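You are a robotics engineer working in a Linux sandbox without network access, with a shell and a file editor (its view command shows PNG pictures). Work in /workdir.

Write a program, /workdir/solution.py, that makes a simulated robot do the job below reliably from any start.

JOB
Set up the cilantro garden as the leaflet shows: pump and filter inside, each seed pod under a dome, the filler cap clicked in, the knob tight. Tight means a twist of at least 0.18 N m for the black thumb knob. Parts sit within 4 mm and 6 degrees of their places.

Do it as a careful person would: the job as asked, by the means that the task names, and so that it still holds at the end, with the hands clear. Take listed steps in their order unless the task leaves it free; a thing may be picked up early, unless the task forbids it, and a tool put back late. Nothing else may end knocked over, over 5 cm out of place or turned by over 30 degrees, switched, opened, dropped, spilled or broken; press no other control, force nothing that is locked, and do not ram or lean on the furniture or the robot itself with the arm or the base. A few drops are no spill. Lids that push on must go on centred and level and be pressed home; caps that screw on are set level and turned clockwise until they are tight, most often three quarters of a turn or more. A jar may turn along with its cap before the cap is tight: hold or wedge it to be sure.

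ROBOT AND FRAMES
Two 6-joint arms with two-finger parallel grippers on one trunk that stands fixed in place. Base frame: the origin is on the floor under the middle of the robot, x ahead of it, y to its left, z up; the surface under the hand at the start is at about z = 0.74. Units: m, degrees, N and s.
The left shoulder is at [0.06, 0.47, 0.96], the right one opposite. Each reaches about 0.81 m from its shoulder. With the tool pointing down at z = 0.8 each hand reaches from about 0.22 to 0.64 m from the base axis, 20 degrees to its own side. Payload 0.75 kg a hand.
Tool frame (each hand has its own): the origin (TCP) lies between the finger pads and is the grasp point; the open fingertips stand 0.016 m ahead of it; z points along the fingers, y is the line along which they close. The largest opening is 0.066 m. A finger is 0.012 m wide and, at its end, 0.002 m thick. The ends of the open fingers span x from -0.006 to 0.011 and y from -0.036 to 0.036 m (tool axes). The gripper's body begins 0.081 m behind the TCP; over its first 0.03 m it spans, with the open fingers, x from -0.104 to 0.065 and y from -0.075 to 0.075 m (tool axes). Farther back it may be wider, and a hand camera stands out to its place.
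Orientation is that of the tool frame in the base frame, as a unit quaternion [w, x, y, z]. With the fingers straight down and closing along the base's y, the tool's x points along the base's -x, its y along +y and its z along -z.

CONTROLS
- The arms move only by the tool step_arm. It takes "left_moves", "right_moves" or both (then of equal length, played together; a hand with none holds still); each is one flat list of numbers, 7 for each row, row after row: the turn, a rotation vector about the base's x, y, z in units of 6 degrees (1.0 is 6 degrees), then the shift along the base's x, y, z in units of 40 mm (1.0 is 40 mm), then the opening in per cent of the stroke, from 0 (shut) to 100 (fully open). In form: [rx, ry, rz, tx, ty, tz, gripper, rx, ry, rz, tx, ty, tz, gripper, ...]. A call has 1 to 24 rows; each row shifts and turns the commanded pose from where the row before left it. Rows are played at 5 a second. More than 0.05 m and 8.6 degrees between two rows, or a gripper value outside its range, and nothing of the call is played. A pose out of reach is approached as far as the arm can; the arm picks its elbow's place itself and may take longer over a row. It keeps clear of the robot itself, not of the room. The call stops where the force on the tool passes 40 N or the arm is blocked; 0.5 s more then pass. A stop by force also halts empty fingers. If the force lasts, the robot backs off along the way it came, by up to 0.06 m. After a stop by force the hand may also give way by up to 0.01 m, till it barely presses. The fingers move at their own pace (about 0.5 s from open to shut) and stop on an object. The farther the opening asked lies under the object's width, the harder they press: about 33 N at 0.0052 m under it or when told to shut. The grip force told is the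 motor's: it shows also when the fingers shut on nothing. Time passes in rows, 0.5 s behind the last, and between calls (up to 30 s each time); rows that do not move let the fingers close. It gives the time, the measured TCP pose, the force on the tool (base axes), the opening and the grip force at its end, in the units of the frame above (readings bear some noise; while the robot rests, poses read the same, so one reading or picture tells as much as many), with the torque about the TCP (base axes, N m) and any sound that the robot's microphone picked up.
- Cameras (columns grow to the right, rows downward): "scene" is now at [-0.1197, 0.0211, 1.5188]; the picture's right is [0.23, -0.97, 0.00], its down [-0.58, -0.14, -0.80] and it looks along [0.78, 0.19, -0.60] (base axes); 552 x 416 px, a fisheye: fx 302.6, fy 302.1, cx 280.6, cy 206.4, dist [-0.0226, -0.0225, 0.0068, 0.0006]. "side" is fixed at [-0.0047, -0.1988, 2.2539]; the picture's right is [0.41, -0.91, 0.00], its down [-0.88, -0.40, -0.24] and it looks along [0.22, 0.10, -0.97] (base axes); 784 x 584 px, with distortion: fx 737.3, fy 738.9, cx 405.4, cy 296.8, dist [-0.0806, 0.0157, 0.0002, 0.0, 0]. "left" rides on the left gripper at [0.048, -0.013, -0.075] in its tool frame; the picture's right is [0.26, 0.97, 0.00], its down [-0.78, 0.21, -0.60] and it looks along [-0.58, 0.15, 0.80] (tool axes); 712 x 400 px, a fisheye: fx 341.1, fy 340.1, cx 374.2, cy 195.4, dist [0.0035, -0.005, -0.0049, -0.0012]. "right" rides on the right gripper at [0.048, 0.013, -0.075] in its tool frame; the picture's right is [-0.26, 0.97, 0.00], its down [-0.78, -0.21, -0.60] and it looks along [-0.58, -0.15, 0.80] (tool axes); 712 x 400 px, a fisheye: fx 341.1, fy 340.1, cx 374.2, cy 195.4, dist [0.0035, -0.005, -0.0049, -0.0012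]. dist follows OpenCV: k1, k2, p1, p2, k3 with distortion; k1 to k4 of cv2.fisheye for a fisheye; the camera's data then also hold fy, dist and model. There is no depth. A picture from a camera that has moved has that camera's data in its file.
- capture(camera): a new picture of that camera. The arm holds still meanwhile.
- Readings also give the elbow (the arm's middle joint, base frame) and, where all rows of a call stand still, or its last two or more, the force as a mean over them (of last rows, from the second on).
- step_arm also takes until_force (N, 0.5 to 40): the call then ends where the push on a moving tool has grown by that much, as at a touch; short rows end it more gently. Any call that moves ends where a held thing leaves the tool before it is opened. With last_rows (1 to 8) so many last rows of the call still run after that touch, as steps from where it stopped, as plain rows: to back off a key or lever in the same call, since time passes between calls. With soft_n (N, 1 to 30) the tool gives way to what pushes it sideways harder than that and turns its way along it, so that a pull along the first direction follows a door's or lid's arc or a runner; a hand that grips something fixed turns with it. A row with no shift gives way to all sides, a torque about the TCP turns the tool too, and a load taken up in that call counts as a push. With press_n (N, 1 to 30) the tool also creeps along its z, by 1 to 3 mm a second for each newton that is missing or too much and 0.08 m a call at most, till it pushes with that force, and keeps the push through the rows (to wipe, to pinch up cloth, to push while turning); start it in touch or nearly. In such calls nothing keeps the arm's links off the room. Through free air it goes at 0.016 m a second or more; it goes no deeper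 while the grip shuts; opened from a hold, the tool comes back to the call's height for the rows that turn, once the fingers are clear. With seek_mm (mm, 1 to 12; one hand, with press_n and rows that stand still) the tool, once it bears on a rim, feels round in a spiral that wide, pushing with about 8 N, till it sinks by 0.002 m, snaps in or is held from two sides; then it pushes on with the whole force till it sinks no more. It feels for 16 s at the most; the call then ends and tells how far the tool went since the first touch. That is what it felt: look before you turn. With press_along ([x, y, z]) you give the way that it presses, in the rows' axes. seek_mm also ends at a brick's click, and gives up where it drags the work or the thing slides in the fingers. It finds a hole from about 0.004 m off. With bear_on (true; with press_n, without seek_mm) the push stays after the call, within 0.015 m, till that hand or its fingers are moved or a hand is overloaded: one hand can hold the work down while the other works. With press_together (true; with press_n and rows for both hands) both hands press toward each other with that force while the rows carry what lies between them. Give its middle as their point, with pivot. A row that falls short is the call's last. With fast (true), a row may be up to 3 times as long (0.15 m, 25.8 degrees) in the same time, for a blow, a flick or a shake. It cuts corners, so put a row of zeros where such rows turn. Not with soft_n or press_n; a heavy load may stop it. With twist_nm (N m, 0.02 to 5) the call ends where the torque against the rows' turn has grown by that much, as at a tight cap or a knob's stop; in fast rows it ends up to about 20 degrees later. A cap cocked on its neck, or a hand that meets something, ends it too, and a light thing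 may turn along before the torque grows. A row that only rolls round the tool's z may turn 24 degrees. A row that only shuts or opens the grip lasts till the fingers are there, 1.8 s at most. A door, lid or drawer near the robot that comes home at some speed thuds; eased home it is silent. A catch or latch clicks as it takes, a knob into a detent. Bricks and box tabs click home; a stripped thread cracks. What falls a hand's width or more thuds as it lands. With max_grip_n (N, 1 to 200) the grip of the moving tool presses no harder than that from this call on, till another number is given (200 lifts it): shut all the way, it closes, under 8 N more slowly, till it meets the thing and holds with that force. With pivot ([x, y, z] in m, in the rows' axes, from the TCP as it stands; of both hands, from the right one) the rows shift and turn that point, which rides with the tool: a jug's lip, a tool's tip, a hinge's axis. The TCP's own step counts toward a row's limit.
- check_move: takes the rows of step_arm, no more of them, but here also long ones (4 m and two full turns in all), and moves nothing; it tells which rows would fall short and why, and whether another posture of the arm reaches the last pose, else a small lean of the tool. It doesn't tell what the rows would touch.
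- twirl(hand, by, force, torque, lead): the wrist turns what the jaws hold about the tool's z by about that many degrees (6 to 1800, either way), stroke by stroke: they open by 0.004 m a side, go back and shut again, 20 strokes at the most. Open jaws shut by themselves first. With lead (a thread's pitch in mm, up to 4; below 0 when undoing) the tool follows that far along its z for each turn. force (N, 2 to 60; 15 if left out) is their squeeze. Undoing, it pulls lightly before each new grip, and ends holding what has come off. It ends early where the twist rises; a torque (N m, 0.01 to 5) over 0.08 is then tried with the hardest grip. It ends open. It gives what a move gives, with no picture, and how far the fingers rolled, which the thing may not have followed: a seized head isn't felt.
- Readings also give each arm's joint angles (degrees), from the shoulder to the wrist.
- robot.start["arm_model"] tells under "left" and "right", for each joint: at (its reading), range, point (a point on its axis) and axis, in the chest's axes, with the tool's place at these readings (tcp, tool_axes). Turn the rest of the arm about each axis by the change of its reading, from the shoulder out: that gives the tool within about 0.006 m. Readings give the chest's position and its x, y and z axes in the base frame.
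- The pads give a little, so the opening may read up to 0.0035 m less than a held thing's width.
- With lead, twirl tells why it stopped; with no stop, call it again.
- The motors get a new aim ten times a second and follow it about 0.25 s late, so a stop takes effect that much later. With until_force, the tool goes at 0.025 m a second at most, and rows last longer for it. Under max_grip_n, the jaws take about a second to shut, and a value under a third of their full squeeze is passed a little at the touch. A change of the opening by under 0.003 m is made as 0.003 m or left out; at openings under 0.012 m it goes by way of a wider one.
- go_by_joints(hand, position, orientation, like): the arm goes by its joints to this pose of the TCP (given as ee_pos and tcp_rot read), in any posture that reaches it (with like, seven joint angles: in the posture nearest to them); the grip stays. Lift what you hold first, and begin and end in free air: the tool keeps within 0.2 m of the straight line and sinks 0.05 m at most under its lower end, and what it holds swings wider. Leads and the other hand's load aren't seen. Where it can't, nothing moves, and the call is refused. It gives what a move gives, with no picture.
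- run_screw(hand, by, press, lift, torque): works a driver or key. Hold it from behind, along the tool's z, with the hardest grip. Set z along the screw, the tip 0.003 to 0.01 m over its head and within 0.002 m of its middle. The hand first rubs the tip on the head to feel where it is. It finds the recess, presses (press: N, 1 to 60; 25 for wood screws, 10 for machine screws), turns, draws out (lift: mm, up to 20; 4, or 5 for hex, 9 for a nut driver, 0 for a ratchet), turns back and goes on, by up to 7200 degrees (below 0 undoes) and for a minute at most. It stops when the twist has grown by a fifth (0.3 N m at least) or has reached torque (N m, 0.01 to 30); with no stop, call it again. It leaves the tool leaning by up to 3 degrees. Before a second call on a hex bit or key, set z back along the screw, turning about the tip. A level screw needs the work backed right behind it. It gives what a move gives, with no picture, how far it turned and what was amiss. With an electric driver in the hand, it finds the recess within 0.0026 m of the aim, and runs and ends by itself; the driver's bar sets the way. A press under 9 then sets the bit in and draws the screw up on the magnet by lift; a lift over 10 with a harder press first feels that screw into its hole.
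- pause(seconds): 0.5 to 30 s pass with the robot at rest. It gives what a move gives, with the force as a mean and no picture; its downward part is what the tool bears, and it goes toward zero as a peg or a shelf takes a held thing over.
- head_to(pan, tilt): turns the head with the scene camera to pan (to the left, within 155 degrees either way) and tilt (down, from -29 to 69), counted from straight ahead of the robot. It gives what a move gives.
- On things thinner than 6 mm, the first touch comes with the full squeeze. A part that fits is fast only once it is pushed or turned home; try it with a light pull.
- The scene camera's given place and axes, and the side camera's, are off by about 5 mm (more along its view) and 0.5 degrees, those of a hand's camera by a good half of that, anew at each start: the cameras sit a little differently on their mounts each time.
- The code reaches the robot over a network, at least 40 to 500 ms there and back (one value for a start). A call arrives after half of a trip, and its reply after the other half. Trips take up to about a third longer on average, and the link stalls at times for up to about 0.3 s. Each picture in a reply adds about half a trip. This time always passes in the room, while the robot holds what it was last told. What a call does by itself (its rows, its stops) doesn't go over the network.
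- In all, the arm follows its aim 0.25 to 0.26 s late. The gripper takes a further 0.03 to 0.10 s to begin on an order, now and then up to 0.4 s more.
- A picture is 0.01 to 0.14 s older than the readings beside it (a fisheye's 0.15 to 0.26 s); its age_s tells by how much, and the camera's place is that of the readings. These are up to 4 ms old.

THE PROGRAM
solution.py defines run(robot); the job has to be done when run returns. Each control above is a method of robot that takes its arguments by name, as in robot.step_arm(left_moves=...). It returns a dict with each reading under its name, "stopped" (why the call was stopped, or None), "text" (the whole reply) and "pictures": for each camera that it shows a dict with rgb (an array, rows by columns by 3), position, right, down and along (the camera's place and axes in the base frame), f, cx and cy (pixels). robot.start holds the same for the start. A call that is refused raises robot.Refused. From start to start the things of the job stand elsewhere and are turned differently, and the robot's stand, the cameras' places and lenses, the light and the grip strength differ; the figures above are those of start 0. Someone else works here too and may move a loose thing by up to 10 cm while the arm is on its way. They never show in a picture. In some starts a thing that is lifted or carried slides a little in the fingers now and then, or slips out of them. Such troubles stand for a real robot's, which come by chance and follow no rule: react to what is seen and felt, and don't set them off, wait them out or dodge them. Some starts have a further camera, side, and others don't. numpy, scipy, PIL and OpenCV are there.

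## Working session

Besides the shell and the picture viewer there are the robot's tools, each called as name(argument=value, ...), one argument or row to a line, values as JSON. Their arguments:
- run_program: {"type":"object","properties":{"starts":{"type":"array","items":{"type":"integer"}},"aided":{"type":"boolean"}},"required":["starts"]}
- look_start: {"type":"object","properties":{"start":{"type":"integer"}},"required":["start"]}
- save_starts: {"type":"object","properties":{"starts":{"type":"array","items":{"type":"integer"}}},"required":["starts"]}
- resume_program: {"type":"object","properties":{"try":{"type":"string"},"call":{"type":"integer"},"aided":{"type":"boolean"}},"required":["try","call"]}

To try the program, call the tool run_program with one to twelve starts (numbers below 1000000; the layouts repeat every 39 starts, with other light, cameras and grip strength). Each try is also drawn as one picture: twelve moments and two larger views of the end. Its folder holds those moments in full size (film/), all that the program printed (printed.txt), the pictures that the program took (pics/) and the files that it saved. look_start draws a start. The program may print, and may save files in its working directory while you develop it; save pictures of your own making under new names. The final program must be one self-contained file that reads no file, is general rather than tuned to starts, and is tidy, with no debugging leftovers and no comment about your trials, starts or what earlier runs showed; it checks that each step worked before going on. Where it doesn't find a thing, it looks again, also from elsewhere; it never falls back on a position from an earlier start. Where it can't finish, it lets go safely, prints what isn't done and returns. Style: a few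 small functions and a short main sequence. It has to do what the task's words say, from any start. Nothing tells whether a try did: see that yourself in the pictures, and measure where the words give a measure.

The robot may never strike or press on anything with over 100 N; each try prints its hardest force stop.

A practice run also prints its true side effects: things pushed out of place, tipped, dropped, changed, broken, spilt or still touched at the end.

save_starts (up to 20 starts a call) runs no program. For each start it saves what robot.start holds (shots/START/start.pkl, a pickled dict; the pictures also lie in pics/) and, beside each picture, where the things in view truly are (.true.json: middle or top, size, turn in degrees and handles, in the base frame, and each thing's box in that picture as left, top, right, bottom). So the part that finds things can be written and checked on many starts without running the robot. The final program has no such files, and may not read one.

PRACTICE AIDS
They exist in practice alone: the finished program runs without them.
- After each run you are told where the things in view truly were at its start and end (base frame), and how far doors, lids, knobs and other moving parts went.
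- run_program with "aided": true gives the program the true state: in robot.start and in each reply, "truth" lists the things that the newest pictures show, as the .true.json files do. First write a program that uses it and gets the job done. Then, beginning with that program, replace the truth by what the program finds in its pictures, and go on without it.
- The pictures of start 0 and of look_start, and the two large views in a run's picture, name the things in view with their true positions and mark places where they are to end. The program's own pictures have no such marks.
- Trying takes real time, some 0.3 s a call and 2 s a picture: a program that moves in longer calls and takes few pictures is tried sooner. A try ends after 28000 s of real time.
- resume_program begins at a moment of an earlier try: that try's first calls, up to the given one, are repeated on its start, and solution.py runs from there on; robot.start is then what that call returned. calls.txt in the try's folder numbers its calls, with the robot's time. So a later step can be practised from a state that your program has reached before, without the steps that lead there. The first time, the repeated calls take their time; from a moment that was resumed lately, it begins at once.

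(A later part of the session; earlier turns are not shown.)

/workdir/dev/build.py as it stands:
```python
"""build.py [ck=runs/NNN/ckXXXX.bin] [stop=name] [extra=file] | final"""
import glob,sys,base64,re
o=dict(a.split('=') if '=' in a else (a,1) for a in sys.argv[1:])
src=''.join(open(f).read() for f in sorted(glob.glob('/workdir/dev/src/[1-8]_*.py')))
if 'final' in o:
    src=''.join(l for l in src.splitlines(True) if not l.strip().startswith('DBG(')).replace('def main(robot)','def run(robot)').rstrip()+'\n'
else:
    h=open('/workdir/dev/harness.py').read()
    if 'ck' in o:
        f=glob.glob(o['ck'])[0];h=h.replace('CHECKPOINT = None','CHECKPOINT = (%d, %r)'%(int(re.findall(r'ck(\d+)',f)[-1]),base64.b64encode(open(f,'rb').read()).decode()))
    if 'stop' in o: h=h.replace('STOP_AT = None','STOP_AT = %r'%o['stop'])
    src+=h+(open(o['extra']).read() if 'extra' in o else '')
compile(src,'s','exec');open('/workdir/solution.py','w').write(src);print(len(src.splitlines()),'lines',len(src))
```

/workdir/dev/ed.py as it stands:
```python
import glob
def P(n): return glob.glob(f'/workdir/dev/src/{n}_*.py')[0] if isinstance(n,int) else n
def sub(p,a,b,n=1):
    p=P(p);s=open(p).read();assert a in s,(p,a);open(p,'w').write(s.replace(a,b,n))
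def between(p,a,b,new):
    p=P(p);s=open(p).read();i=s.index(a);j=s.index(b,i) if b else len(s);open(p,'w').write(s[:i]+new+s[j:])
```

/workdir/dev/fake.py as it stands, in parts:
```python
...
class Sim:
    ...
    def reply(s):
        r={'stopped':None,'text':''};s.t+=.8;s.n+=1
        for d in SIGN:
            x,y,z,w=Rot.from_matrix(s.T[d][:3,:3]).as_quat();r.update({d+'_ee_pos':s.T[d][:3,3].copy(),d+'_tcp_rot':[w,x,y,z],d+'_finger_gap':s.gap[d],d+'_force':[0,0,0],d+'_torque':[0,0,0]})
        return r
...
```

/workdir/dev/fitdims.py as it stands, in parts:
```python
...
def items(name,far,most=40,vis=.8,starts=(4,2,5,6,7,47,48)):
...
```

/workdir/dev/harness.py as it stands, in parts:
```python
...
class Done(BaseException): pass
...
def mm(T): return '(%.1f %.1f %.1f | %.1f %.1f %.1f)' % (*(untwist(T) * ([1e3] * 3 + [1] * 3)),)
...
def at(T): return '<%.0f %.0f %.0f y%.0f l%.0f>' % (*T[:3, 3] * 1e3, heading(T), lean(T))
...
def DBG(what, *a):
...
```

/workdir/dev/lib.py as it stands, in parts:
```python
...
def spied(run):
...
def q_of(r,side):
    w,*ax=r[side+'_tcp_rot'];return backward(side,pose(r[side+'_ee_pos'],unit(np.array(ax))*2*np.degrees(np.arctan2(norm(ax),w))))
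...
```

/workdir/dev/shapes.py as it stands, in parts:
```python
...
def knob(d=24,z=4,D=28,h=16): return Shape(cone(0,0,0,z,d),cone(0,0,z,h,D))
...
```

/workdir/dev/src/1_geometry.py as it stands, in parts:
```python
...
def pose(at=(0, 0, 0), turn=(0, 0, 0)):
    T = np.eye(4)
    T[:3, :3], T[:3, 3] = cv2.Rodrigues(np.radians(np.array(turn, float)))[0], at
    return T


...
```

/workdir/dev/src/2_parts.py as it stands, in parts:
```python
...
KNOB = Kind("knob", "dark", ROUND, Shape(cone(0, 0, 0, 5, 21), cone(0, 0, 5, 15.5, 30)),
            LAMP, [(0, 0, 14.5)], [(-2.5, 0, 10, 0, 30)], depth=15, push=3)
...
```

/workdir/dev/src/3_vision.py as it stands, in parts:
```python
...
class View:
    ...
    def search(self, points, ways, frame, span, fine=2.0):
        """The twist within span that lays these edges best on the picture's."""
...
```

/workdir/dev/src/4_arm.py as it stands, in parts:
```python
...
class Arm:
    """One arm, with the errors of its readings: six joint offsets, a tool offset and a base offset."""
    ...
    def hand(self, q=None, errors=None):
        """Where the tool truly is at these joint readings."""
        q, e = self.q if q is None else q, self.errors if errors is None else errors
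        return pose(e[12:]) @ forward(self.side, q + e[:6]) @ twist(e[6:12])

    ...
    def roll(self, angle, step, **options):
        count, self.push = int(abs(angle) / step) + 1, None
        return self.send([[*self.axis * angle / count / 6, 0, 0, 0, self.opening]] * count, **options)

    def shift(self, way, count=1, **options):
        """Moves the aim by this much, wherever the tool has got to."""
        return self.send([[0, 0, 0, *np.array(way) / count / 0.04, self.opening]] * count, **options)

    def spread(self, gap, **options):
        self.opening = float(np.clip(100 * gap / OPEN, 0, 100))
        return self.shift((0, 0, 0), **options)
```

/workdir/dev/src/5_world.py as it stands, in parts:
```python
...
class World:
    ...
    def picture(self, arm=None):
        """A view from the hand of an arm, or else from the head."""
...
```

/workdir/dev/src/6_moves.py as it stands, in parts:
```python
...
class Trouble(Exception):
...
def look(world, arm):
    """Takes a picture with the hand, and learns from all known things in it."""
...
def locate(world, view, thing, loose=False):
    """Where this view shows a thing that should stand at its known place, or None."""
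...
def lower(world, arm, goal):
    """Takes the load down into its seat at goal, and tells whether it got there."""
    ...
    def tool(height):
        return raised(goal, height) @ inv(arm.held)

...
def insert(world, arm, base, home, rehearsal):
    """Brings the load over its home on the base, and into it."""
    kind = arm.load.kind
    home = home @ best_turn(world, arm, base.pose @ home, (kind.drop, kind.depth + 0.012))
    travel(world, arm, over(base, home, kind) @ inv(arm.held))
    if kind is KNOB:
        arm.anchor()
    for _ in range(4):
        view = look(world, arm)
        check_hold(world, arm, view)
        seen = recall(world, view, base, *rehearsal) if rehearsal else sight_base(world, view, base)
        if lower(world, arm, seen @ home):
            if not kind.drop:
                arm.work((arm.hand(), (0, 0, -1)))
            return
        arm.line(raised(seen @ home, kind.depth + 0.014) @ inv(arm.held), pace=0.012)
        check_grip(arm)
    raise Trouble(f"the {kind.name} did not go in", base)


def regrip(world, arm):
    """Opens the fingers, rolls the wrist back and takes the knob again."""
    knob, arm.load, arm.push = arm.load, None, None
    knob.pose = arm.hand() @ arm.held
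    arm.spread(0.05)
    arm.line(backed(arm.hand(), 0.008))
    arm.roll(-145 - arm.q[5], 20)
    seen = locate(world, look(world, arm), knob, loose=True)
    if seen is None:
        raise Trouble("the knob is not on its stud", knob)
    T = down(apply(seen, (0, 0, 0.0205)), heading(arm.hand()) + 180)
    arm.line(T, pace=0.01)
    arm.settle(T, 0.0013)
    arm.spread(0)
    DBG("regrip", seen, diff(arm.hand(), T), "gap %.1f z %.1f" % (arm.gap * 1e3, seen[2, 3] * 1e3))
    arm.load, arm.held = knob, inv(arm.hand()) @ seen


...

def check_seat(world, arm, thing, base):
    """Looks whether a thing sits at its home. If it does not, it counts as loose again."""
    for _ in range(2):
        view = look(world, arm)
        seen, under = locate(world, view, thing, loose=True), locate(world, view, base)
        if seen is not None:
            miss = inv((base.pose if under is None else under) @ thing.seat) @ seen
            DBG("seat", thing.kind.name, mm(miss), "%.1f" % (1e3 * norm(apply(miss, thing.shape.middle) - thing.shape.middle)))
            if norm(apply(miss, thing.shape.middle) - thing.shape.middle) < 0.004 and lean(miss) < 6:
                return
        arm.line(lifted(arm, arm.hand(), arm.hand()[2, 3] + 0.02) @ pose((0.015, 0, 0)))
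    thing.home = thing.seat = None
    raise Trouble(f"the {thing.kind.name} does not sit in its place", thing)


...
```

```bash
cd /workdir/dev; . ~/.env; python - <<'E'
from lib import *
for run,rng in (('029_start9',range(618,660)),('028_start9',range(632,656))):
  S=spied(run)
  for n in rng:
    r=S[n]
    if 'left_ee_pos' in r: print(n,r['head'].split(' ',4)[4][:50].ljust(50),np.round(np.array(r['left_ee_pos'])*1e3,1),q_of(r,'left').round(1),r['left_force'],r['left_finger_gap'])
E
```

```text
618 step_arm {'left_moves': 19}                        [372.5  34.9 986.2] [-53.6  41.5  40.7  -2.   99.2  48. ] [5.8, -5.8, 1.0] 0.0288
619 go_by_joints {'hand': 'left', 'position': [0.37386 [373.1  33.9 985.4] [-53.6  41.6  40.7  -2.   98.9  48.1] [-0.5, -0.8, -1.4] 0.0288
620 pause {'seconds': 0.5}                             [373.1  33.9 985.6] [-53.6  41.6  40.6  -2.   98.9  48.1] [0.0, -1.0, -0.9] 0.0288
623 step_arm {'left_moves': 1}                         [366.9  39.9 984.1] [-54.9  36.5  49.9   1.2  92.8  47.2] [3.3, -5.1, 1.2] 0.0288
624 step_arm {'left_moves': 1}                         [364.5  41.  987.5] [-55.3  35.5  51.1   1.7  92.2  47. ] [3.8, -5.6, 1.6] 0.0288
625 step_arm {'left_moves': 8}                         [365.2  39.1 972.5] [-55.1  35.1  54.7   1.1  88.2  46.2] [0.5, -1.0, 13.1] 0.029
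626 step_arm {'left_moves': 3}                         [365.3  39.2 972.7] [-55.   35.1  54.7   0.8  88.2  46.1] [2.7, -4.0, 2.3] 0.029
627 step_arm {'left_moves': 15, 'twist_nm': 0.15}      [364.1  40.  973.1] [-54.9  34.7  55.3   0.5  88.  149.4] [-0.5, -1.0, -1.9] 0.0288
628 step_arm {'left_moves': 1}                         [365.   40.4 973.1] [-54.9  34.8  55.1   0.7  88.1 149.5] [0.0, -0.8, 0.6] 0.0498
629 step_arm {'left_moves': 1}                         [365.1  40.4 981.4] [-54.9  34.7  53.6   0.8  89.6 149.5] [-0.1, 1.0, -1.6] 0.0498
630 step_arm {'left_moves': 15}                        [365.6  39.4 985.4] [ -54.9   34.6   53.1    0.8   89.8 -144.3] [0.2, -1.1, -0.2] 0.0498
631 pause {'seconds': 0.5}                             [365.6  39.4 985.6] [ -54.9   34.6   53.     0.8   89.8 -144.6] [0.2, -0.3, 0.0] 0.0498
633 step_arm {'left_moves': 2}                         [364.6  40.6 963. ] [ -54.    37.9   51.6   -1.8   91.8 -143.6] [-4.0, 5.1, -1.1] 0.0498
634 step_arm {'left_moves': 1}                         [365.6  39.  974. ] [ -54.    37.9   49.5   -1.9   93.4 -143.6] [0.3, -1.0, -1.2] 0.0498
635 step_arm {'left_moves': 1}                         [367.1  38.7 975.1] [ -53.9   37.8   49.5   -1.8   93.  -143.6] [3.5, -4.9, -0.1] 0.0272
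636 step_arm {'left_moves': 22, 'twist_nm': 0.15}      [368.7  40.6 979.6] [-53.6  37.9  48.5  -1.7  94.1   4.3] [-2.1, 3.0, -4.6] 0.0272
637 step_arm {'left_moves': 21, 'twist_nm': 0.15}      [369.   39.6 979. ] [-53.6  37.8  48.6  -1.9  93.7 150. ] [-1.4, 2.2, -4.5] 0.0272
638 step_arm {'left_moves': 1}                         [369.2  39.4 979.2] [-53.6  37.8  48.7  -1.9  93.5 150.3] [0.8, -0.7, -1.1] 0.0503
639 step_arm {'left_moves': 1}                         [368.9  40.1 982.1] [-53.6  38.5  46.9  -1.8  95.5 150.4] [-4.1, 4.8, -2.0] 0.0503
640 step_arm {'left_moves': 15}                        [369.3  38.9 979.3] [ -53.6   38.7   47.    -1.9   95.  -144.1] [0.0, -0.7, 0.9] 0.0503
641 pause {'seconds': 0.5}                             [369.5  38.8 979.3] [ -53.6   38.8   46.9   -1.9   95.1 -144.3] [1.4, -1.2, 0.4] 0.0503
643 step_arm {'left_moves': 1}                         [364.9  37.7 978.7] [ -54.1   37.9   48.6   -1.8   94.  -145.4] [4.1, -5.4, 1.5] 0.0503
644 step_arm {'left_moves': 1}                         [366.6  38.9 972.3] [ -53.8   37.6   50.4   -2.    92.3 -144.5] [0.9, -1.1, 0.8] 0.0503
645 step_arm {'left_moves': 1}                         [368.5  39.7 977.3] [ -53.8   38.2   48.3   -1.5   94.2 -144.5] [-4.2, 5.0, -1.6] 0.0503
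646 step_arm {'left_moves': 1}                         [367.9  37.3 977.6] [ -53.8   38.4   48.    -2.2   94.  -144.4] [4.5, -4.7, 0.4] 0.0503
647 step_arm {'left_moves': 1}                         [366.9  36.8 976.9] [ -53.9   38.1   48.6   -2.    93.5 -144.4] [4.4, -5.3, 0.3] 0.0285
648 step_arm {'left_moves': 22, 'twist_nm': 0.15}      [366.5  38.8 977.3] [-53.9  37.8  48.9  -1.7  93.7   3.6] [2.2, -2.3, -0.8] 0.0285
649 step_arm {'left_moves': 21, 'twist_nm': 0.15}      [368.8  39.8 979. ] [-53.6  37.8  48.6  -1.9  93.8 149.8] [2.8, -2.7, -0.8] 0.0285
650 step_arm {'left_moves': 1}                         [367.2  38.8 980.1] [-53.7  37.8  48.4  -2.1  94.  150. ] [-0.6, 1.5, -2.0] 0.0505
651 step_arm {'left_moves': 1}                         [366.9  38.8 984.6] [-53.7  38.3  46.8  -2.2  95.5 150.1] [-3.2, 4.2, -1.3] 0.0505
652 step_arm {'left_moves': 15}                        [366.4  37.6 985.2] [ -53.9   38.6   46.1   -2.1   96.  -144.3] [-4.1, 4.0, -1.9] 0.0505
653 pause {'seconds': 0.5}                             [366.4  37.5 985.6] [ -53.9   38.6   46.    -2.1   96.1 -144.6] [-3.7, 4.8, -1.5] 0.0505
655 step_arm {'left_moves': 1}                         [366.4  39.3 979.4] [ -53.9   37.5   49.2   -1.7   93.5 -144.7] [3.8, -5.8, 1.3] 0.0505
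656 step_arm {'left_moves': 1}                         [366.3  40.9 979.6] [ -53.9   37.1   49.9   -1.5   93.3 -144.8] [0.0, -1.9, -0.5] 0.0283
657 step_arm {'left_moves': 22, 'twist_nm': 0.15}      [368.1  42.  979.2] [-53.7  36.7  50.6  -1.4  92.5   2.7] [0.4, -0.9, -0.7] 0.0283
658 step_arm {'left_moves': 22, 'twist_nm': 0.15}      [368.2  42.6 985.1] [-53.5  36.8  49.3  -1.8  93.8 149.9] [-3.7, 4.3, -5.5] 0.028
659 step_arm {'left_moves': 1}                         [368.6  41.9 983. ] [-53.5  36.8  49.6  -1.8  93.3 150. ] [2.5, -1.5, 0.5] 0.05
632 step_arm {'left_moves': 15, 'twist_nm': 0.08}      [364.7  41.3 975.2] [-54.5  34.4  55.4  -0.4  88.1 146.2] [-1.5, 0.3, -4.7] 0.0288
633 step_arm {'left_moves': 1}                         [365.2  40.8 975.2] [-54.4  34.4  55.3  -0.4  88.  146.2] [2.1, -2.9, 0.0] 0.0498
634 step_arm {'left_moves': 1}                         [366.6  41.  984.6] [-54.4  34.4  53.7  -0.   89.4 146.2] [-0.8, 0.7, -1.0] 0.0498
635 step_arm {'left_moves': 15}                        [367.   40.8 988.1] [ -54.4   34.2   53.3   -0.1   89.6 -144.6] [-1.8, 1.6, -1.2] 0.0498
636 pause {'seconds': 0.5}                             [366.9  40.5 988.5] [ -54.4   34.2   53.1   -0.1   89.7 -144.6] [-1.2, 2.2, -1.6] 0.0498
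638 step_arm {'left_moves': 2}                         [367.4  40.3 972.6] [ -54.4   34.3   56.1   -0.1   86.7 -145.4] [2.7, -3.1, -0.2] 0.0498
639 step_arm {'left_moves': 1}                         [366.6  40.1 971.9] [ -54.5   34.2   56.4   -0.1   86.5 -145.4] [3.1, -4.1, 2.4] 0.027
640 step_arm {'left_moves': 15, 'twist_nm': 0.08}      [366.1  39.9 971.9] [-54.5  33.9  56.9  -0.2  86.  -48.2] [4.6, -4.8, 3.7] 0.027
641 step_arm {'left_moves': 15, 'twist_nm': 0.08}      [364.6  39.8 971.4] [-54.6  33.9  57.   -0.3  86.1  50. ] [0.9, 0.2, 0.2] 0.027
642 step_arm {'left_moves': 15, 'twist_nm': 0.08}      [364.7  40.8 971.4] [-54.6  33.8  57.1  -0.2  86.2 147.9] [2.1, -0.4, -1.0] 0.027
643 step_arm {'left_moves': 1}                         [364.8  40.8 971.4] [-54.6  33.9  57.1  -0.2  86.2 148.1] [0.5, -0.1, -1.0] 0.05
644 step_arm {'left_moves': 1}                         [365.5  40.7 978.8] [-54.5  33.9  55.6  -0.1  87.6 148.1] [-1.0, 2.2, -0.8] 0.05
645 step_arm {'left_moves': 15}                        [365.4  40.  981.8] [ -54.6   33.9   54.9   -0.1   88.1 -143.9] [1.2, -1.9, 0.8] 0.05
646 pause {'seconds': 0.5}                             [365.3  40.  981.9] [ -54.5   33.9   55.    -0.2   88.1 -144. ] [1.5, -1.8, 0.1] 0.05
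648 step_arm {'left_moves': 2}                         [365.6  39.2 964.2] [ -54.6   34.9   56.6   -0.1   86.3 -144.6] [0.8, 0.0, 1.0] 0.05
649 step_arm {'left_moves': 1}                         [367.1  40.5 970.1] [ -54.3   34.4   56.4   -0.3   86.5 -143.7] [2.4, -3.0, -0.5] 0.05
650 step_arm {'left_moves': 1}                         [368.   40.  973.3] [ -54.3   33.9   56.7   -0.1   85.9 -143.8] [3.0, -4.0, 0.7] 0.05
651 step_arm {'left_moves': 1}                         [366.5  40.6 970.7] [ -54.5   34.1   56.8    0.    86.2 -144. ] [-3.0, 4.5, -0.3] 0.05
652 step_arm {'left_moves': 1}                         [366.1  40.5 970.5] [ -54.5   34.3   56.5   -0.    86.5 -144. ] [-1.9, 4.4, -0.4] 0.029
653 step_arm {'left_moves': 15, 'twist_nm': 0.08}      [366.6  39.  970.2] [-54.5  34.3  56.6  -0.2  86.  -46.9] [0.7, -0.1, 1.1] 0.029
654 step_arm {'left_moves': 15, 'twist_nm': 0.08}      [365.5  38.2 969.9] [-54.6  34.2  56.8  -0.4  85.8  51. ] [0.3, -1.2, 1.5] 0.029
655 step_arm {'left_moves': 15, 'twist_nm': 0.08}      [365.3  38.1 969.7] [-54.6  34.4  56.5  -0.4  86.1 149.2] [0.6, -0.6, 1.1] 0.0288
```

```bash
cd /workdir/dev; . ~/.env; python - <<'E'
from ed import *
between(6,'def regrip(world, arm):','def check_seat(','''def regrip(world, arm, height):
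    """Opens the fingers, rolls the wrist back and takes the knob again, at this height of the tool."""
    arm.shift((0, 0, 0.003))
    arm.spread(0.062)
    arm.roll(-145 - arm.q[5], 20)
    for _ in range(4):
        miss = height - arm.hand()[2, 3]
        DBG("back", "%.1f" % (miss * 1e3))
        if abs(miss) < 0.0015:
            break
        arm.shift((0, 0, miss), 3)
    arm.spread(0)
    arm.shift((0, 0, -0.003))


def tighten(world, arm):
    pass


''')
sub(6,'''        if lower(world, arm, seen @ home):
''','''        if kind is KNOB:
            seen = pose((seen @ home - base.pose @ home)[:3, 3]) @ base.pose
        if lower(world, arm, seen @ home):
''')
E
cat > x.py <<'E'

Arm.axis=np.array([0,0,-1.])
def tighten(world, arm):
    H=arm.hand();total=0;arm.push=None;knob=arm.load
    def st(tag): DBG(tag, ((arm.hand()-H)[:3,3]*1e3).round(1), 'gap %.1f'%(arm.gap*1e3), arm.force.round(0), 'tz %.2f'%(arm.reply[arm.side+'_torque']@arm.hand()[:3,2]), arm.q[1:].round(1), 'tot %.0f'%total, (arm.reply['stopped'] or '')[:30])
    def pic():
        world.picture();print('     ',[(t['centre'],t['yaw']) for t in SPY.truth if t['name'] in('garden tank','lamp post')])
    def z(): return H[2,3]-min(.0045,total/360*.0009)
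    st('start');DBG('held',mm(arm.held),at(H))
    for k in range(26):
        if arm.q[5]>110: regrip(world,arm,z());st('regrip')
        a=arm.q[5];s=arm.roll(min(148,150-a),7,twist_nm=.15);total+=arm.q[5]-a;st('turn')
        if s: break
        if total>1500: pic()
    pic();regrip(world,arm,z());st('regrip')
    for k in range(30):
        a=arm.q[5];arm.roll(2,1.1);total+=arm.q[5]-a;st('fine')
        if k%3==2: pic()
        if abs(arm.reply[arm.side+'_torque'][2])>1.2: break
    arm.shift((0,0,.003));arm.spread(.06);st('open');knob.pose=arm.hand()@arm.held;arm.load=None;arm.shift((0,0,.01),3);locate(world,look(world,arm),knob,loose=True);DBG('z',knob.pose);arm.shift((0,0,.05),3);pic()
    raise Done()
E
python build.py ck=../runs/019_start9/ck0554.bin extra=x.py
```

```text
1672 lines 494884
```

resume_program(
  try="019_start9",
  call=554,
  aided=true,
)

```text
start 9: the program ran to its end; ended at 1282 s after 196 calls; force stops 0; side effects: none; picture: runs/030_start9/film.png
truly, at the start (base frame, m): garden tank middle [0.427, 0.03, 0.78], turned -90.0 degrees; water pump middle [0.633, 0.193, 0.762], turned -51.0 degrees; blue filter middle [0.228, 0.486, 0.759], turned 164.0 degrees; green deck middle [0.249, 0.027, 0.755], turned -95.0 degrees; net basket middle [0.453, -0.238, 0.762], turned -133.0 degrees; cilantro seed pod middle [0.388, -0.378, 0.764], turned -36.0 degrees; clear dome middle [0.569, -0.04, 0.759], turned -158.0 degrees; net basket middle [0.544, -0.423, 0.762], turned -66.0 degrees; cilantro seed pod middle [0.472, -0.161, 0.764], turned -2.0 degrees; clear dome middle [0.265, -0.349, 0.759], turned 147.0 degrees; net basket middle [0.49, -0.345, 0.762], turned -137.0 degrees; cilantro seed pod middle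 [0.55, -0.131, 0.764], turned 22.0 degrees; clear dome middle [0.373, -0.231, 0.759], turned -66.0 degrees; net basket middle [0.39, -0.505, 0.762], turned 77.0 degrees; cilantro seed pod middle [0.412, -0.154, 0.764], turned -168.0 degrees; clear dome middle [0.291, -0.223, 0.759], turned -69.0 degrees
truly, at the end (base frame, m): garden tank middle [0.332, 0.038, 0.78], turned -85.0 degrees; green deck middle [0.331, 0.038, 0.821], turned -85.0 degrees; net basket middle [0.345, -0.021, 0.802], turned -99.0 degrees; cilantro seed pod middle [0.349, -0.077, 0.808], turned -2.0 degrees; clear dome middle [0.335, 0.098, 0.833], turned -138.0 degrees; net basket middle [0.329, 0.154, 0.802], turned 48.0 degrees; cilantro seed pod middle [0.329, 0.154, 0.808], turned -52.0 degrees; clear dome middle [0.345, -0.022, 0.833], turned 93.0 degrees; net basket middle [0.349, -0.077, 0.802], turned -100.0 degrees; cilantro seed pod middle [0.334, 0.097, 0.808], turned 57.0 degrees; clear dome middle [0.349, -0.077, 0.833], turned -48.0 degrees; net basket middle [0.334, 0.098, 0.802], turned -100.0 degrees; cilantro seed pod middle [0.346, -0.022, 0.808], turned -147.0 degrees; clear dome middle [0.328, 0.154, 0.833], turned -125.0 degrees; level stick middle [0.289, 0.123, 0.802], turned 101.0 degrees; lamp post middle [0.374, 0.041, 0.87], turned 95.0 degrees
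```

```bash
cd /workdir/runs/030_start9; sed -n '/knob to home/,$p' log.txt | cut -c1-150
```

```text
 626  1079 over    knob to home (0.4 0.8 18.2 | -0.1 -0.2 0.3) to aim (0.4 0.8 -0.8 | -0.1 -0.2 0.3) gap 28.8 F [ 4.  -5.1  1.3] 
 627  1082 in      knob to home (0.5 1.1 4.6 | -0.4 -0.6 0.2) to aim (0.5 1.1 4.6 | -0.4 -0.6 0.2) gap 29.0 F [ 2.19 -2.5   1.87] 
 628  1083 start   [0. 0. 0.] gap 29.0 [ 3. -6. -1.] tz -0.05 [37.2 50.5 -1.9 93.  48.5] tot 0 
 628  1083 held    (-0.8 0.3 21.9 | 109.1 142.2 0.1) <371 41 973 y77 l180>
 629  1087 turn    [-0.5  0.7  0.1] gap 29.0 [ 1. -2. -6.] tz -0.12 [ 36.7  51.4  -1.9  92.5 149.5] tot 101 
 632  1092 back    -5.2
 633  1094 back    -1.7
 634  1095 back    1.0
 636  1097 regrip  [ 0.6  0.9 -1.4] gap 27.2 [ 3. -4.  4.] tz 0.03 [  36.7   51.7   -2.    91.9 -144.6] tot 101 
 637  1103 turn    [ 2.8  0.5 -0.5] gap 27.0 [ 3. -6. -0.] tz -0.04 [36.4 52.2 -1.9 90.9  2.9] tot 248 
 638  1108 turn    [ 2.5  4.7 -2.4] gap 27.0 [ 0.  0. -1.] tz -0.07 [ 36.2  52.7  -1.8  91.6 150. ] tot 395 
 641  1114 back    -1.6
 642  1115 back    -1.6
 643  1116 back    -1.5
 644  1118 back    -0.1
 646  1120 regrip  [ 4.1  3.6 -1. ] gap 29.0 [ 1. -0.  1.] tz 0.05 [  36.4   52.1   -2.    91.6 -144.4] tot 395 
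 647  1126 turn    [ 5.1  4.1 -1.4] gap 28.8 [ 4. -4.  4.] tz -0.05 [35.8 53.3 -2.  90.2  3.2] tot 543 
 648  1130 turn    [ 3.6  4.5 -1.9] gap 28.8 [-1.  3.  0.] tz -0.05 [ 35.8  53.4  -1.9  90.7 149.5] tot 689 
 651  1137 back    -1.8
 652  1138 back    -0.2
 654  1140 regrip  [ 3.7  3.5 -1.9] gap 27.2 [ 4. -4.  8.] tz 0.07 [  35.9   53.2   -2.    90.5 -144.6] tot 689 
 655  1146 turn    [ 4.4  5.5 -2.3] gap 27.2 [ 0. -2.  2.] tz -0.05 [35.6 53.8 -1.6 90.2  2.7] tot 837 
 656  1151 turn    [ 4.2  4.7 -2.7] gap 27.2 [-2.  1.  1.] tz -0.04 [ 35.8  53.5  -1.8  90.4 150.1] tot 984 
 659  1157 back    0.1
 661  1159 regrip  [ 3.3  4.7 -2.4] gap 28.8 [-1.  3. -1.] tz 0.02 [  35.9   53.3   -1.9   90.9 -144.4] tot 984 
 662  1164 turn    [ 5.   4.5 -3.1] gap 28.8 [ 0. -0. -0.] tz -0.04 [35.9 53.5 -1.8 90.1  2.8] tot 1131 
 663  1170 turn    [ 3.7  4.3 -3.6] gap 28.8 [0. 1. 2.] tz -0.07 [ 35.7  54.   -2.   90.  149.9] tot 1278 
 666  1175 back    -1.8
 667  1176 back    -1.5
 668  1177 back    -1.0
 670  1180 regrip  [ 4.   2.1 -3. ] gap 27.5 [ 4. -4.  7.] tz 0.04 [  35.7   53.8   -2.1   89.6 -144.4] tot 1278 
 671  1186 turn    [ 4.   4.5 -3.8] gap 27.5 [ 1. -0.  6.] tz -0.07 [35.7 54.  -1.7 89.8  2.7] tot 1426 
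 672  1191 turn    [ 4.8  3.6 -4.2] gap 27.5 [ 2. -2.  6.] tz -0.08 [ 35.5  54.4  -2.1  89.2 150.4] tot 1573 
      [([0.332, 0.038, 0.78], -85.0), ([0.374, 0.042, 0.87], 95.0)]
 676  1196 back    0.9
 678  1198 regrip  [ 3.8  5.  -4.7] gap 28.5 [2. 0. 3.] tz 0.04 [  36.    53.6   -2.1   90.6 -144.7] tot 1573 
 679  1204 turn    [ 5.2  3.2 -5.3] gap 28.5 [ 4. -4.  6.] tz -0.05 [35.8 54.1 -1.6 89.2  2. ] tot 1720 
      [([0.332, 0.038, 0.78], -85.0), ([0.374, 0.043, 0.87], 95.0)]
 681  1209 turn    [ 2.5  4.  -5.9] gap 28.3 [-2.  2.  1.] tz -0.07 [ 35.5  54.8  -1.9  89.3 150.6] tot 1869 
      [([0.332, 0.038, 0.78], -85.0), ([0.374, 0.042, 0.87], 94.0)]
 685  1216 back    0.3
 687  1218 regrip  [ 3.9  4.4 -5.2] gap 28.5 [1. 0. 3.] tz 0.04 [  36.    53.7   -2.    90.2 -144.5] tot 1869 
 688  1224 turn    [ 4.6  4.  -5.7] gap 28.5 [ 3. -4.  5.] tz -0.08 [35.9 53.9 -1.8 89.7  2.9] tot 2016 
      [([0.332, 0.038, 0.78], -85.0), ([0.374, 0.043, 0.87], 94.0)]
 690  1229 turn    [ 3.   4.1 -6.2] gap 28.3 [-2.  2. -1.] tz -0.10 [ 35.5  54.9  -2.1  89.2 149.9] tot 2163 
      [([0.332, 0.038, 0.78], -85.0), ([0.374, 0.042, 0.87], 94.0)]
 694  1235 back    0.4
 696  1237 regrip  [ 3.6  4.4 -4.9] gap 28.3 [ 3. -2.  5.] tz -0.00 [  35.9   53.8   -2.1   90.2 -144.8] tot 2163 
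   call 697 step_arm ['stopped in row 3 (left hand): the torque grew by the amount asked; the commanded pose is now the measured one'] {}
 697  1238 turn    [ 4.1  4.4 -5.1] gap 28.3 [ 0. -1. -3.] tz 0.19 [  35.9   53.8   -2.1   90.1 -130.6] tot 2177 stopped in row 3 (left hand): 
      [([0.332, 0.038, 0.78], -85.0), ([0.374, 0.042, 0.87], 95.0)]
 701  1241 back    -1.4
 703  1243 regrip  [ 4.8  4.1 -2.6] gap 28.3 [ 2. -2.  6.] tz 0.02 [  36.1   53.1   -1.9   90.7 -145.3] tot 2177 
 704  1244 fine    [ 4.9  3.9 -2.6] gap 28.3 [1. 0. 3.] tz -0.19 [  36.    53.1   -1.9   90.5 -144.3] tot 2178 
 705  1245 fine    [ 5.2  4.1 -2.6] gap 28.3 [ 1. -1.  2.] tz -0.25 [  36.1   53.    -1.8   90.6 -142.2] tot 2180 
 706  1246 fine    [ 6.1  4.7 -2.8] gap 28.0 [-0.  2.  0.] tz -0.26 [  35.8   53.5   -1.8   90.1 -140.2] tot 2182 
      [([0.332, 0.038, 0.78], -85.0), ([0.375, 0.04, 0.87], 93.0)]
 708  1247 fine    [ 6.7  5.6 -3. ] gap 28.0 [ 1. -0.  1.] tz -0.30 [  35.9   53.5   -1.8   90.2 -138.3] tot 2184 
 709  1248 fine    [ 7.4  5.6 -2.9] gap 28.0 [ 3. -3.  4.] tz -0.23 [  35.8   53.6   -1.9   90.  -136.2] tot 2186 
 710  1249 fine    [ 7.8  5.9 -2.9] gap 28.0 [1. 0. 1.] tz -0.34 [  35.8   53.6   -2.    90.  -134.2] tot 2188 
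      [([0.332, 0.038, 0.78], -85.0), ([0.375, 0.041, 0.87], 92.0)]
 712  1251 fine    [ 8.1  6.8 -2.9] gap 27.8 [-0.  4. -0.] tz -0.31 [  35.8   53.6   -2.    90.2 -132.5] tot 2190 
 713  1252 fine    [ 8.6  6.7 -3. ] gap 27.8 [ 2. -1.  4.] tz -0.34 [  35.8   53.6   -2.2   90.1 -130.1] tot 2192 
 714  1253 fine    [ 8.6  7.  -3. ] gap 27.8 [0. 2. 1.] tz -0.31 [  35.8   53.6   -2.2   90.1 -128.4] tot 2194 
      [([0.332, 0.038, 0.78], -85.0), ([0.375, 0.041, 0.87], 92.0)]
 716  1254 fine    [ 8.8  7.7 -2.9] gap 28.0 [ 0.  2. -0.] tz -0.39 [  35.9   53.5   -2.2   90.3 -126.2] tot 2196 
 717  1255 fine    [ 8.8  7.2 -3. ] gap 28.0 [ 4. -3.  5.] tz -0.34 [  35.8   53.6   -2.3   90.1 -124.2] tot 2198 
 718  1256 fine    [ 8.8  7.3 -3. ] gap 28.0 [2. 1. 0.] tz -0.41 [  35.8   53.6   -2.3   90.1 -122.3] tot 2200 
      [([0.332, 0.038, 0.78], -85.0), ([0.375, 0.041, 0.87], 92.0)]
 720  1257 fine    [ 9.3  7.7 -2.9] gap 28.0 [-1.  4.  0.] tz -0.44 [  35.9   53.3   -2.3   90.4 -120.2] tot 2202 
 721  1258 fine    [ 9.8  7.7 -2.9] gap 28.3 [0. 2. 0.] tz -0.38 [  35.9   53.5   -2.3   90.1 -118.2] tot 2204 
 722  1259 fine    [10.   7.6 -3.1] gap 28.3 [ 2. -1.  3.] tz -0.42 [  35.8   53.6   -2.5   90.  -116.1] tot 2206 
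      [([0.332, 0.038, 0.78], -85.0), ([0.375, 0.041, 0.87], 92.0)]
 724  1260 fine    [ 9.9  8.1 -2.9] gap 28.3 [ 0.  4. -0.] tz -0.45 [  36.    53.3   -2.5   90.5 -114.4] tot 2208 
 725  1262 fine    [10.4  8.  -3. ] gap 28.3 [ 2. -1.  1.] tz -0.41 [  36.1   53.2   -2.6   90.4 -112.3] tot 2210 
 726  1263 fine    [10.8  8.5 -2.8] gap 28.3 [2. 2. 0.] tz -0.44 [  36.1   53.2   -2.6   90.5 -110.3] tot 2212 
      [([0.332, 0.038, 0.78], -85.0), ([0.375, 0.041, 0.87], 92.0)]
 728  1264 fine    [11.2  8.7 -2.8] gap 28.5 [ 3. -1.  1.] tz -0.48 [  36.    53.2   -2.6   90.4 -108.3] tot 2214 
 729  1265 fine    [11.4  8.7 -2.9] gap 28.5 [ 3. -2.  2.] tz -0.47 [  36.    53.3   -2.5   90.3 -105.9] tot 2217 
 730  1266 fine    [11.6  8.7 -2.9] gap 28.5 [ 2.  1. -0.] tz -0.46 [  36.1   53.2   -2.5   90.4 -104.2] tot 2218 
      [([0.332, 0.038, 0.78], -85.0), ([0.375, 0.041, 0.87], 92.0)]
 732  1267 fine    [11.9  8.9 -2.9] gap 28.5 [ 5. -2.  6.] tz -0.36 [  36.    53.2   -2.7   90.3 -102. ] tot 2220 
 733  1268 fine    [11.1  8.9 -2.7] gap 28.0 [1. 1. 1.] tz -0.14 [ 36.1  53.1  -2.7  90.5 -99.8] tot 2223 
 734  1269 fine    [11.2  9.  -2.6] gap 27.8 [-0.  4.  0.] tz -0.20 [ 36.2  52.8  -2.6  90.8 -97.6] tot 2225 
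      [([0.332, 0.038, 0.78], -85.0), ([0.374, 0.041, 0.87], 94.0)]
 736  1270 fine    [11.8  8.2 -2.8] gap 27.5 [ 5. -3.  5.] tz -0.24 [ 36.3  52.7  -2.6  90.7 -95.7] tot 2227 
 737  1271 fine    [12.   8.4 -2.7] gap 27.5 [3. 0. 2.] tz -0.30 [ 36.2  52.9  -2.6  90.6 -93.8] tot 2229 
 738  1272 fine    [12.4  9.  -2.5] gap 27.5 [1. 2. 1.] tz -0.37 [ 36.2  52.9  -2.6  90.6 -92.2] tot 2230 
      [([0.332, 0.038, 0.78], -85.0), ([0.374, 0.041, 0.87], 94.0)]
 740  1273 fine    [12.4  9.5 -2.2] gap 27.5 [0. 4. 1.] tz -0.51 [ 36.3  52.7  -2.7  90.9 -90.2] tot 2232 
 741  1275 fine    [13.8 10.8 -2. ] gap 25.3 [1. 4. 0.] tz -0.13 [ 36.5  52.3  -2.8  91.3 -87.1] tot 2235 
 742  1276 fine    [14.3 10.7 -2. ] gap 25.0 [3. 1. 0.] tz -0.17 [ 36.4  52.4  -2.9  91.1 -85.5] tot 2237 
      [([0.331, 0.038, 0.78], -85.0), ([0.373, 0.042, 0.871], 94.0)]
 745  1278 open    [4.8 6.4 0.1] gap 59.7 [-2.  4. -2.] tz -0.04 [ 36.3  52.1  -3.2  92.1 -85.4] tot 2237 
 748  1280 locate  knob share 0.32 [-4.8 -7.4 1.2 | 0.4 -0.0 -0.0]
 748  1280 z       <376 48 951 y107 l1>
      [([0.332, 0.038, 0.78], -85.0), ([0.374, 0.041, 0.87], 95.0)]
END call 750 clock 1282 real time 786 cpu 14
```

```bash
cd /workdir/runs; grep -H "Trouble:" 01[3-9]*/log.txt 02[0-8]*/log.txt | cut -c1-120 | sort | uniq -c | head -50; grep -h -A12 "===== cap" 019_start9/log.txt | cut -c1-170; grep -h "heard" */log.txt | sed 's/.*heard: //' | cut -c1-60 | sort | uniq -c
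```

```text
      1 014_start47/log.txt:<run_path>.Trouble: the filter is not where it was
      1 016_start0/log.txt:Trouble: the basket did not go in
      3 016_start0/log.txt:Trouble: the deck did not go in
      1 016_start0/log.txt:Trouble: the pump is not where it was
      1 016_start0/log.txt:Trouble: the tank is not where it was
      1 016_start1/log.txt:Trouble: the basket did not go in
      4 016_start1/log.txt:Trouble: the deck did not go in
      1 016_start10/log.txt:Trouble: the basket did not go in
      3 016_start10/log.txt:Trouble: the deck did not go in
      1 016_start10/log.txt:Trouble: the tank is not where it was
      1 016_start2/log.txt:Trouble: the basket did not go in
      1 016_start2/log.txt:Trouble: the deck did not go in
      3 016_start2/log.txt:Trouble: the tank is not where it was
      1 016_start4/log.txt:Trouble: the basket did not go in
      2 016_start4/log.txt:Trouble: the deck did not go in
      2 016_start4/log.txt:Trouble: the tank is not where it was
      1 016_start5/log.txt:Trouble: the basket did not go in
      1 016_start5/log.txt:Trouble: the deck did not go in
      3 016_start5/log.txt:Trouble: the tank is not where it was
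      1 016_start6/log.txt:Trouble: the basket did not go in
      4 016_start6/log.txt:Trouble: the deck did not go in
      1 016_start7/log.txt:Trouble: the basket did not go in
      2 016_start7/log.txt:Trouble: the deck did not go in
      2 016_start7/log.txt:Trouble: the tank is not where it was
      1 016_start9/log.txt:Trouble: the basket did not go in
      4 016_start9/log.txt:Trouble: the tank is not where it was
      1 017_start9/log.txt:<run_path>.Trouble: the deck did not go in
      4 017_start9/log.txt:Trouble: the deck did not go in
      1 019_start9/log.txt:<run_path>.Trouble: the fingers missed the post
      1 019_start9/log.txt:Trouble: the dome is not where it was
      1 019_start9/log.txt:Trouble: the fingers missed the post
      1 019_start9/log.txt:Trouble: the post did not go in
      1 019_start9/log.txt:Trouble: the post slipped out of the fingers
      1 019_start9/log.txt:Trouble: the tank is not where it was
      1 021_start9/log.txt:<run_path>.Trouble: there is no way to move the knob
      1 021_start9/log.txt:Trouble: the knob does not sit in its place
      1 021_start9/log.txt:Trouble: the post slipped out of the fingers
      3 021_start9/log.txt:Trouble: there is no way to move the knob
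      1 022_start9/log.txt:<run_path>.Trouble: there is no way to move the lamp
      1 022_start9/log.txt:Trouble: the lamp does not sit in its place
      3 022_start9/log.txt:Trouble: there is no way to move the lamp
      1 023_start9/log.txt:Trouble: the post slipped out of the fingers
 532   915 step    ===== cap cpu 51
 532   915 plan    cap <250 250 740 y-0 l0> cost 1.4 ('left', '<254 250 766 y180 l170>', 0.028)
 535   920 locate  cap share 0.97 [-0.2 -0.2 0.7 | 0.0 -0.0 0.0]
 539   925 grip    cap left gap 27.5 grip 32.8 [-0.5 0.0 -0.8 | 0.2 -0.1 0.1]
 544   937 hold    cap share 0.89 [0.2 0.1 0.4 | 0.1 0.4 0.0]
 544   937 locate  deck share 0.85 [-0.2 -0.7 0.0 | 0.0 0.0 -0.2]
 546   940 over    cap to home (0.0 0.9 10.8 | 5.9 0.0 0.2) to aim (0.0 -0.6 -0.7 | -0.1 0.0 0.2) gap 27.5 F [ 2.4 -5.9 -2.2] 
 547   942 in      cap to home (-0.8 -1.3 3.8 | 0.1 0.2 0.4) to aim (-0.8 -1.3 2.3 | 0.1 0.2 0.4) gap 27.5 F [-1.7  3.5  3.5] 
   new keys {'heard': 'snap'}
 548   945 in      cap to home (-1.2 -1.1 0.9 | 0.2 0.5 0.0) to aim (-1.2 -1.1 0.9 | 0.2 0.5 0.0) gap 27.2 F [ 1.21 -1.28 28.16] 
 554   951 locate  cap share 0.90 [-0.2 0.6 2.3 | -0.3 1.3 0.1]
 554   951 locate  deck share 0.86 [-0.1 0.2 0.3 | -0.1 0.0 0.0]
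 554   951 step    ===== post cpu 54
      1    new keys {'heard': 'snap'}
      1 thud
      1 thud', 'stopped: the grip shut on nothing'] {'heard': 'thud'
```

```bash
cd /workdir/dev; cat fake.py; cd ../runs; grep -h " hold " 016*/log.txt 019*/log.txt | awk '{print $4,$6,$7,$8,$9}' | tr -d '[' | awk '{d=sqrt($3*$3+$4*$4+$5*$5); if (d>2.5) print $0; n++} END {print n}'
```

```text
import lib
from lib import *
from scipy.spatial.transform import Rotation as Rot
class Sim:
    class Refused(Exception): pass
    def __init__(s):
        s.start=FakeRobot.start;s.T={d:forward(d,q_of(s.start,d)) for d in SIGN};s.gap={d:.066 for d in SIGN};s.t=0;s.n=0;s.width=.03
    def reply(s):
        r={'stopped':None,'text':''};s.t+=.8;s.n+=1
        for d in SIGN:
            x,y,z,w=Rot.from_matrix(s.T[d][:3,:3]).as_quat();r.update({d+'_ee_pos':s.T[d][:3,3].copy(),d+'_tcp_rot':[w,x,y,z],d+'_finger_gap':s.gap[d],d+'_force':[0,0,0],d+'_torque':[0,0,0]})
        return r
    def step_arm(s,**k):
        for d in SIGN:
            for r in np.reshape(k.get(d+'_moves',[]),(-1,7)):
                assert norm(r[:3])*6<=8.6 and norm(r[3:6])*.04<=.05,r
                p=s.T[d][:3,3]+r[3:6]*.04;s.T[d]=pose(turn=r[:3]*6)@s.T[d];s.T[d][:3,3]=p;s.t+=.2;s.gap[d]=r[6]*.00066 or s.width
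        return s.reply()
    def pause(s,seconds): s.t+=seconds-.5;return s.reply()
    def twirl(s,**k): return dict(s.reply(),stopped='tight')
lib.FRICTION=FRICTION*1e-3;lib.FRICTION_BY_REACH=0;lib.STIFFNESS=STIFFNESS*1e3
lib.look=lambda w,a:w.robot.pause(.5);lib.locate=lambda w,v,t,loose=0:t.pose;lib.check_hold=lambda w,a,v:0;lib.check_seat=lib.rehearse=lambda *a:None
def tg(w):
    for a in w.arms:
        if not a.parked: park(w,a)
lib.track_garden=tg
_pick=lib.pick
def pick(w,t,a,tool,width): w.robot.width=width;_pick(w,t,a,tool,width)
lib.pick=pick
def rec(w,t): raise SystemExit
lib.recover=rec
def D(k,*a):
    if k=='plan': print('%s%s%.1f@%d'%(a[0].kind.name,a[1][1].side[0],a[1][0],w.robot.t),end=' ')
    if k=='route' and (a[1] or a[2]<.008 or a[0]>.2 or a[3]): print('[rise %.2f bow %.2f clear %.3f beyond %.0f]'%a,end=' ')
lib.DBG=D
for st in map(int,sys.argv[1:]):
    w,V=offline(st);w.robot=Sim()
    for a in w.arms: a.robot=w.robot;a.parked=False
    t0=time.time();finish(w);print('\n',st,'calls',w.robot.n,'sim %.0f'%w.robot.t,'cpu %.0f'%(time.time()-t0))
filter 0.74 -1.2 -4.2 -2.5
filter 0.68 0.8 3.4 1.8
filter 0.80 -0.0 2.0 -3.1
deck 0.86 -0.1 0.1 -2.6
deck 0.88 0.1 0.3 -4.6
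basket 0.70 1.3 -2.3 0.7
basket 0.81 0.8 -1.6 1.9
basket 0.35 -0.2 0.2 -3.2
basket 0.77 1.4 -2.7 0.8
basket 0.82 -1.9 -2.2 0.7
basket 0.81 -3.3 -3.1 1.2
deck 0.48 -0.0 0.6 -8.2
deck 0.88 -0.6 0.0 -6.6
deck 0.88 -0.6 -0.1 -6.8
basket 0.57 -0.9 1.3 -4.9
basket 0.65 1.0 -2.3 0.9
pump 0.74 1.5 -0.2 -5.3
filter 0.89 -0.1 -1.1 -3.0
deck 0.92 -0.0 0.4 -5.6
filter 0.70 -0.4 -4.6 -2.5
filter 0.80 0.1 5.2 2.9
deck 0.89 -0.1 0.2 -3.0
deck 0.86 0.5 0.5 -8.1
basket 0.64 1.5 -2.8 0.8
basket 0.77 1.2 -1.6 1.8
deck 0.89 -0.7 -0.2 -5.2
deck 0.56 -0.6 0.7 -3.2
basket 0.75 -2.5 -2.5 3.5
basket 0.68 -2.1 -2.3 7.5
basket 0.68 -1.2 -1.5 1.8
deck 0.83 0.2 -0.1 -5.8
basket 0.70 3.1 -0.1 -0.2
pump 0.74 -0.1 -0.4 -3.2
deck 0.86 -0.1 0.1 -2.7
deck 0.86 0.0 0.1 -4.3
deck 0.87 -0.2 0.1 -3.1
basket 0.80 -1.8 -1.8 2.3
basket 0.82 -2.3 -2.2 1.1
basket 0.74 -1.9 -1.9 1.4
pod 0.64 -1.6 -1.7 2.1
dome 0.49 1.0 0.0 -4.6
dome 0.41 -0.2 -0.7 -4.1
dome 0.72 -0.4 -0.9 -3.3
post 0.89 -2.1 0.4 -1.5
post 0.90 -0.6 4.3 -9.0
272
```

```bash
cd /workdir/runs; . ~/.env; python - <<'E'
import re,glob,collections,numpy as np
D=collections.defaultdict(list)
for f in sorted(glob.glob('01[6-9]*/log.txt')+glob.glob('02[0-8]*/log.txt')):
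    for l in open(f):
        m=re.search(r'(locate|hold) +(\w+) share ([\d.]+)',l)
        if m: D[m[1],m[2]].append(float(m[3]))
for k,v in sorted(D.items()): print(k,len(v),'low',np.sort(v)[:14],'med',np.median(v))
E
grep -h " seat " 01[89]*/log.txt 02*/log.txt | cut -c12-100 | sort | uniq | head -50
```

```text
('hold', 'basket') 54 low [0.35 0.43 0.43 0.47 0.51 0.52 0.55 0.56 0.56 0.57 0.59 0.63 0.64 0.64] med 0.725
('hold', 'cap') 4 low [0.78 0.87 0.89 0.91] med 0.88
('hold', 'deck') 168 low [0.48 0.56 0.77 0.81 0.81 0.81 0.81 0.82 0.82 0.82 0.82 0.83 0.83 0.83] med 0.88
('hold', 'dome') 15 low [0.41 0.49 0.5  0.5  0.52 0.53 0.53 0.56 0.59 0.6  0.62 0.62 0.62 0.64] med 0.56
('hold', 'filter') 16 low [0.58 0.68 0.7  0.74 0.8  0.8  0.83 0.83 0.86 0.86 0.89 0.9  0.92 0.92] med 0.845
('hold', 'gauge') 3 low [0.78 0.88 0.89] med 0.88
('hold', 'knob') 6 low [0.65 0.68 0.78 0.79 0.83 0.85] med 0.785
('hold', 'lamp') 7 low [0.77 0.97 0.97 0.97 0.98 0.98 0.98] med 0.97
('hold', 'pod') 8 low [0.64 0.71 0.72 0.78 0.79 0.82 0.91 0.94] med 0.785
('hold', 'post') 14 low [0.73 0.8  0.82 0.87 0.88 0.88 0.88 0.89 0.89 0.9  0.9  0.91 0.92 1.  ] med 0.885
('hold', 'pump') 16 low [0.73 0.73 0.73 0.73 0.74 0.74 0.75 0.77 0.78 0.79 0.82 0.83 0.83 0.91] med 0.775
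('locate', 'basket') 21 low [0.62 0.63 0.66 0.71 0.74 0.74 0.77 0.77 0.78 0.79 0.79 0.81 0.81 0.81] med 0.79
('locate', 'cap') 5 low [0.76 0.9  0.95 0.97 0.97] med 0.95
('locate', 'deck') 134 low [0.51 0.52 0.52 0.52 0.52 0.53 0.53 0.53 0.53 0.54 0.54 0.58 0.63 0.63] med 0.77
('locate', 'dome') 16 low [0.34 0.37 0.44 0.54 0.58 0.61 0.61 0.63 0.63 0.63 0.64 0.66 0.69 0.76] med 0.63
('locate', 'filter') 20 low [0.73 0.77 0.77 0.83 0.84 0.87 0.88 0.88 0.89 0.89 0.91 0.95 0.95 0.96] med 0.9
('locate', 'gauge') 4 low [0.84 0.86 0.9  0.97] med 0.88
('locate', 'knob') 14 low [0.3  0.32 0.77 0.78 0.78 0.8  0.8  0.8  0.83 0.83 0.84 0.84 0.84 0.85] med 0.8
('locate', 'lamp') 24 low [0.13 0.34 0.54 0.67 0.68 0.69 0.69 0.7  0.7  0.71 0.71 0.72 0.75 0.81] med 0.735
('locate', 'pod') 11 low [0.66 0.67 0.67 0.7  0.72 0.78 0.8  0.81 0.9  0.96 1.  ] med 0.78
('locate', 'post') 37 low [0.   0.   0.   0.   0.   0.   0.   0.08 0.11 0.35 0.41 0.54 0.6  0.64] med 0.73
('locate', 'pump') 22 low [0.02 0.71 0.74 0.75 0.79 0.79 0.82 0.83 0.84 0.84 0.85 0.85 0.86 0.86] med 0.85
('locate', 'tank') 312 low [0. 0. 0. 0. 0. 0. 0. 0. 0. 0. 0. 0. 0. 0.] med 0.75
insert(world, arm, base, home, rehearsal)
seat    lamp (-0.1 0.7 0.4 | 2.0 -1.5 -0.2) 1.1
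seat    lamp (-0.2 0.9 -0.0 | 2.3 -0.9 0.1) 1.6
seat    lamp (-0.2 1.0 -0.1 | 2.5 -0.9 0.0) 1.9
seat    lamp (-0.2 1.0 -0.2 | 2.3 -0.8 0.2) 1.8
seat    lamp (-0.3 1.0 -0.1 | 2.3 0.0 0.4) 1.7
seat    lamp (-0.6 2.0 -2.0 | 0.3 0.0 -0.0) 3.0
seat    post (-0.1 0.7 -0.8 | -0.5 0.2 -1.0) 1.7
seat    post (-0.3 0.2 -0.7 | -0.8 0.2 0.8) 1.5
seat    post (-0.3 0.5 -0.6 | -0.6 0.1 0.4) 1.5
seat    post (0.1 -0.4 -1.1 | 0.5 -0.1 0.5) 1.6
seat    post (0.6 1.7 -0.7 | -0.5 0.0 -1.7) 2.5
seat    post (0.6 1.9 -2.3 | 0.0 -0.1 -1.0) 3.0
```

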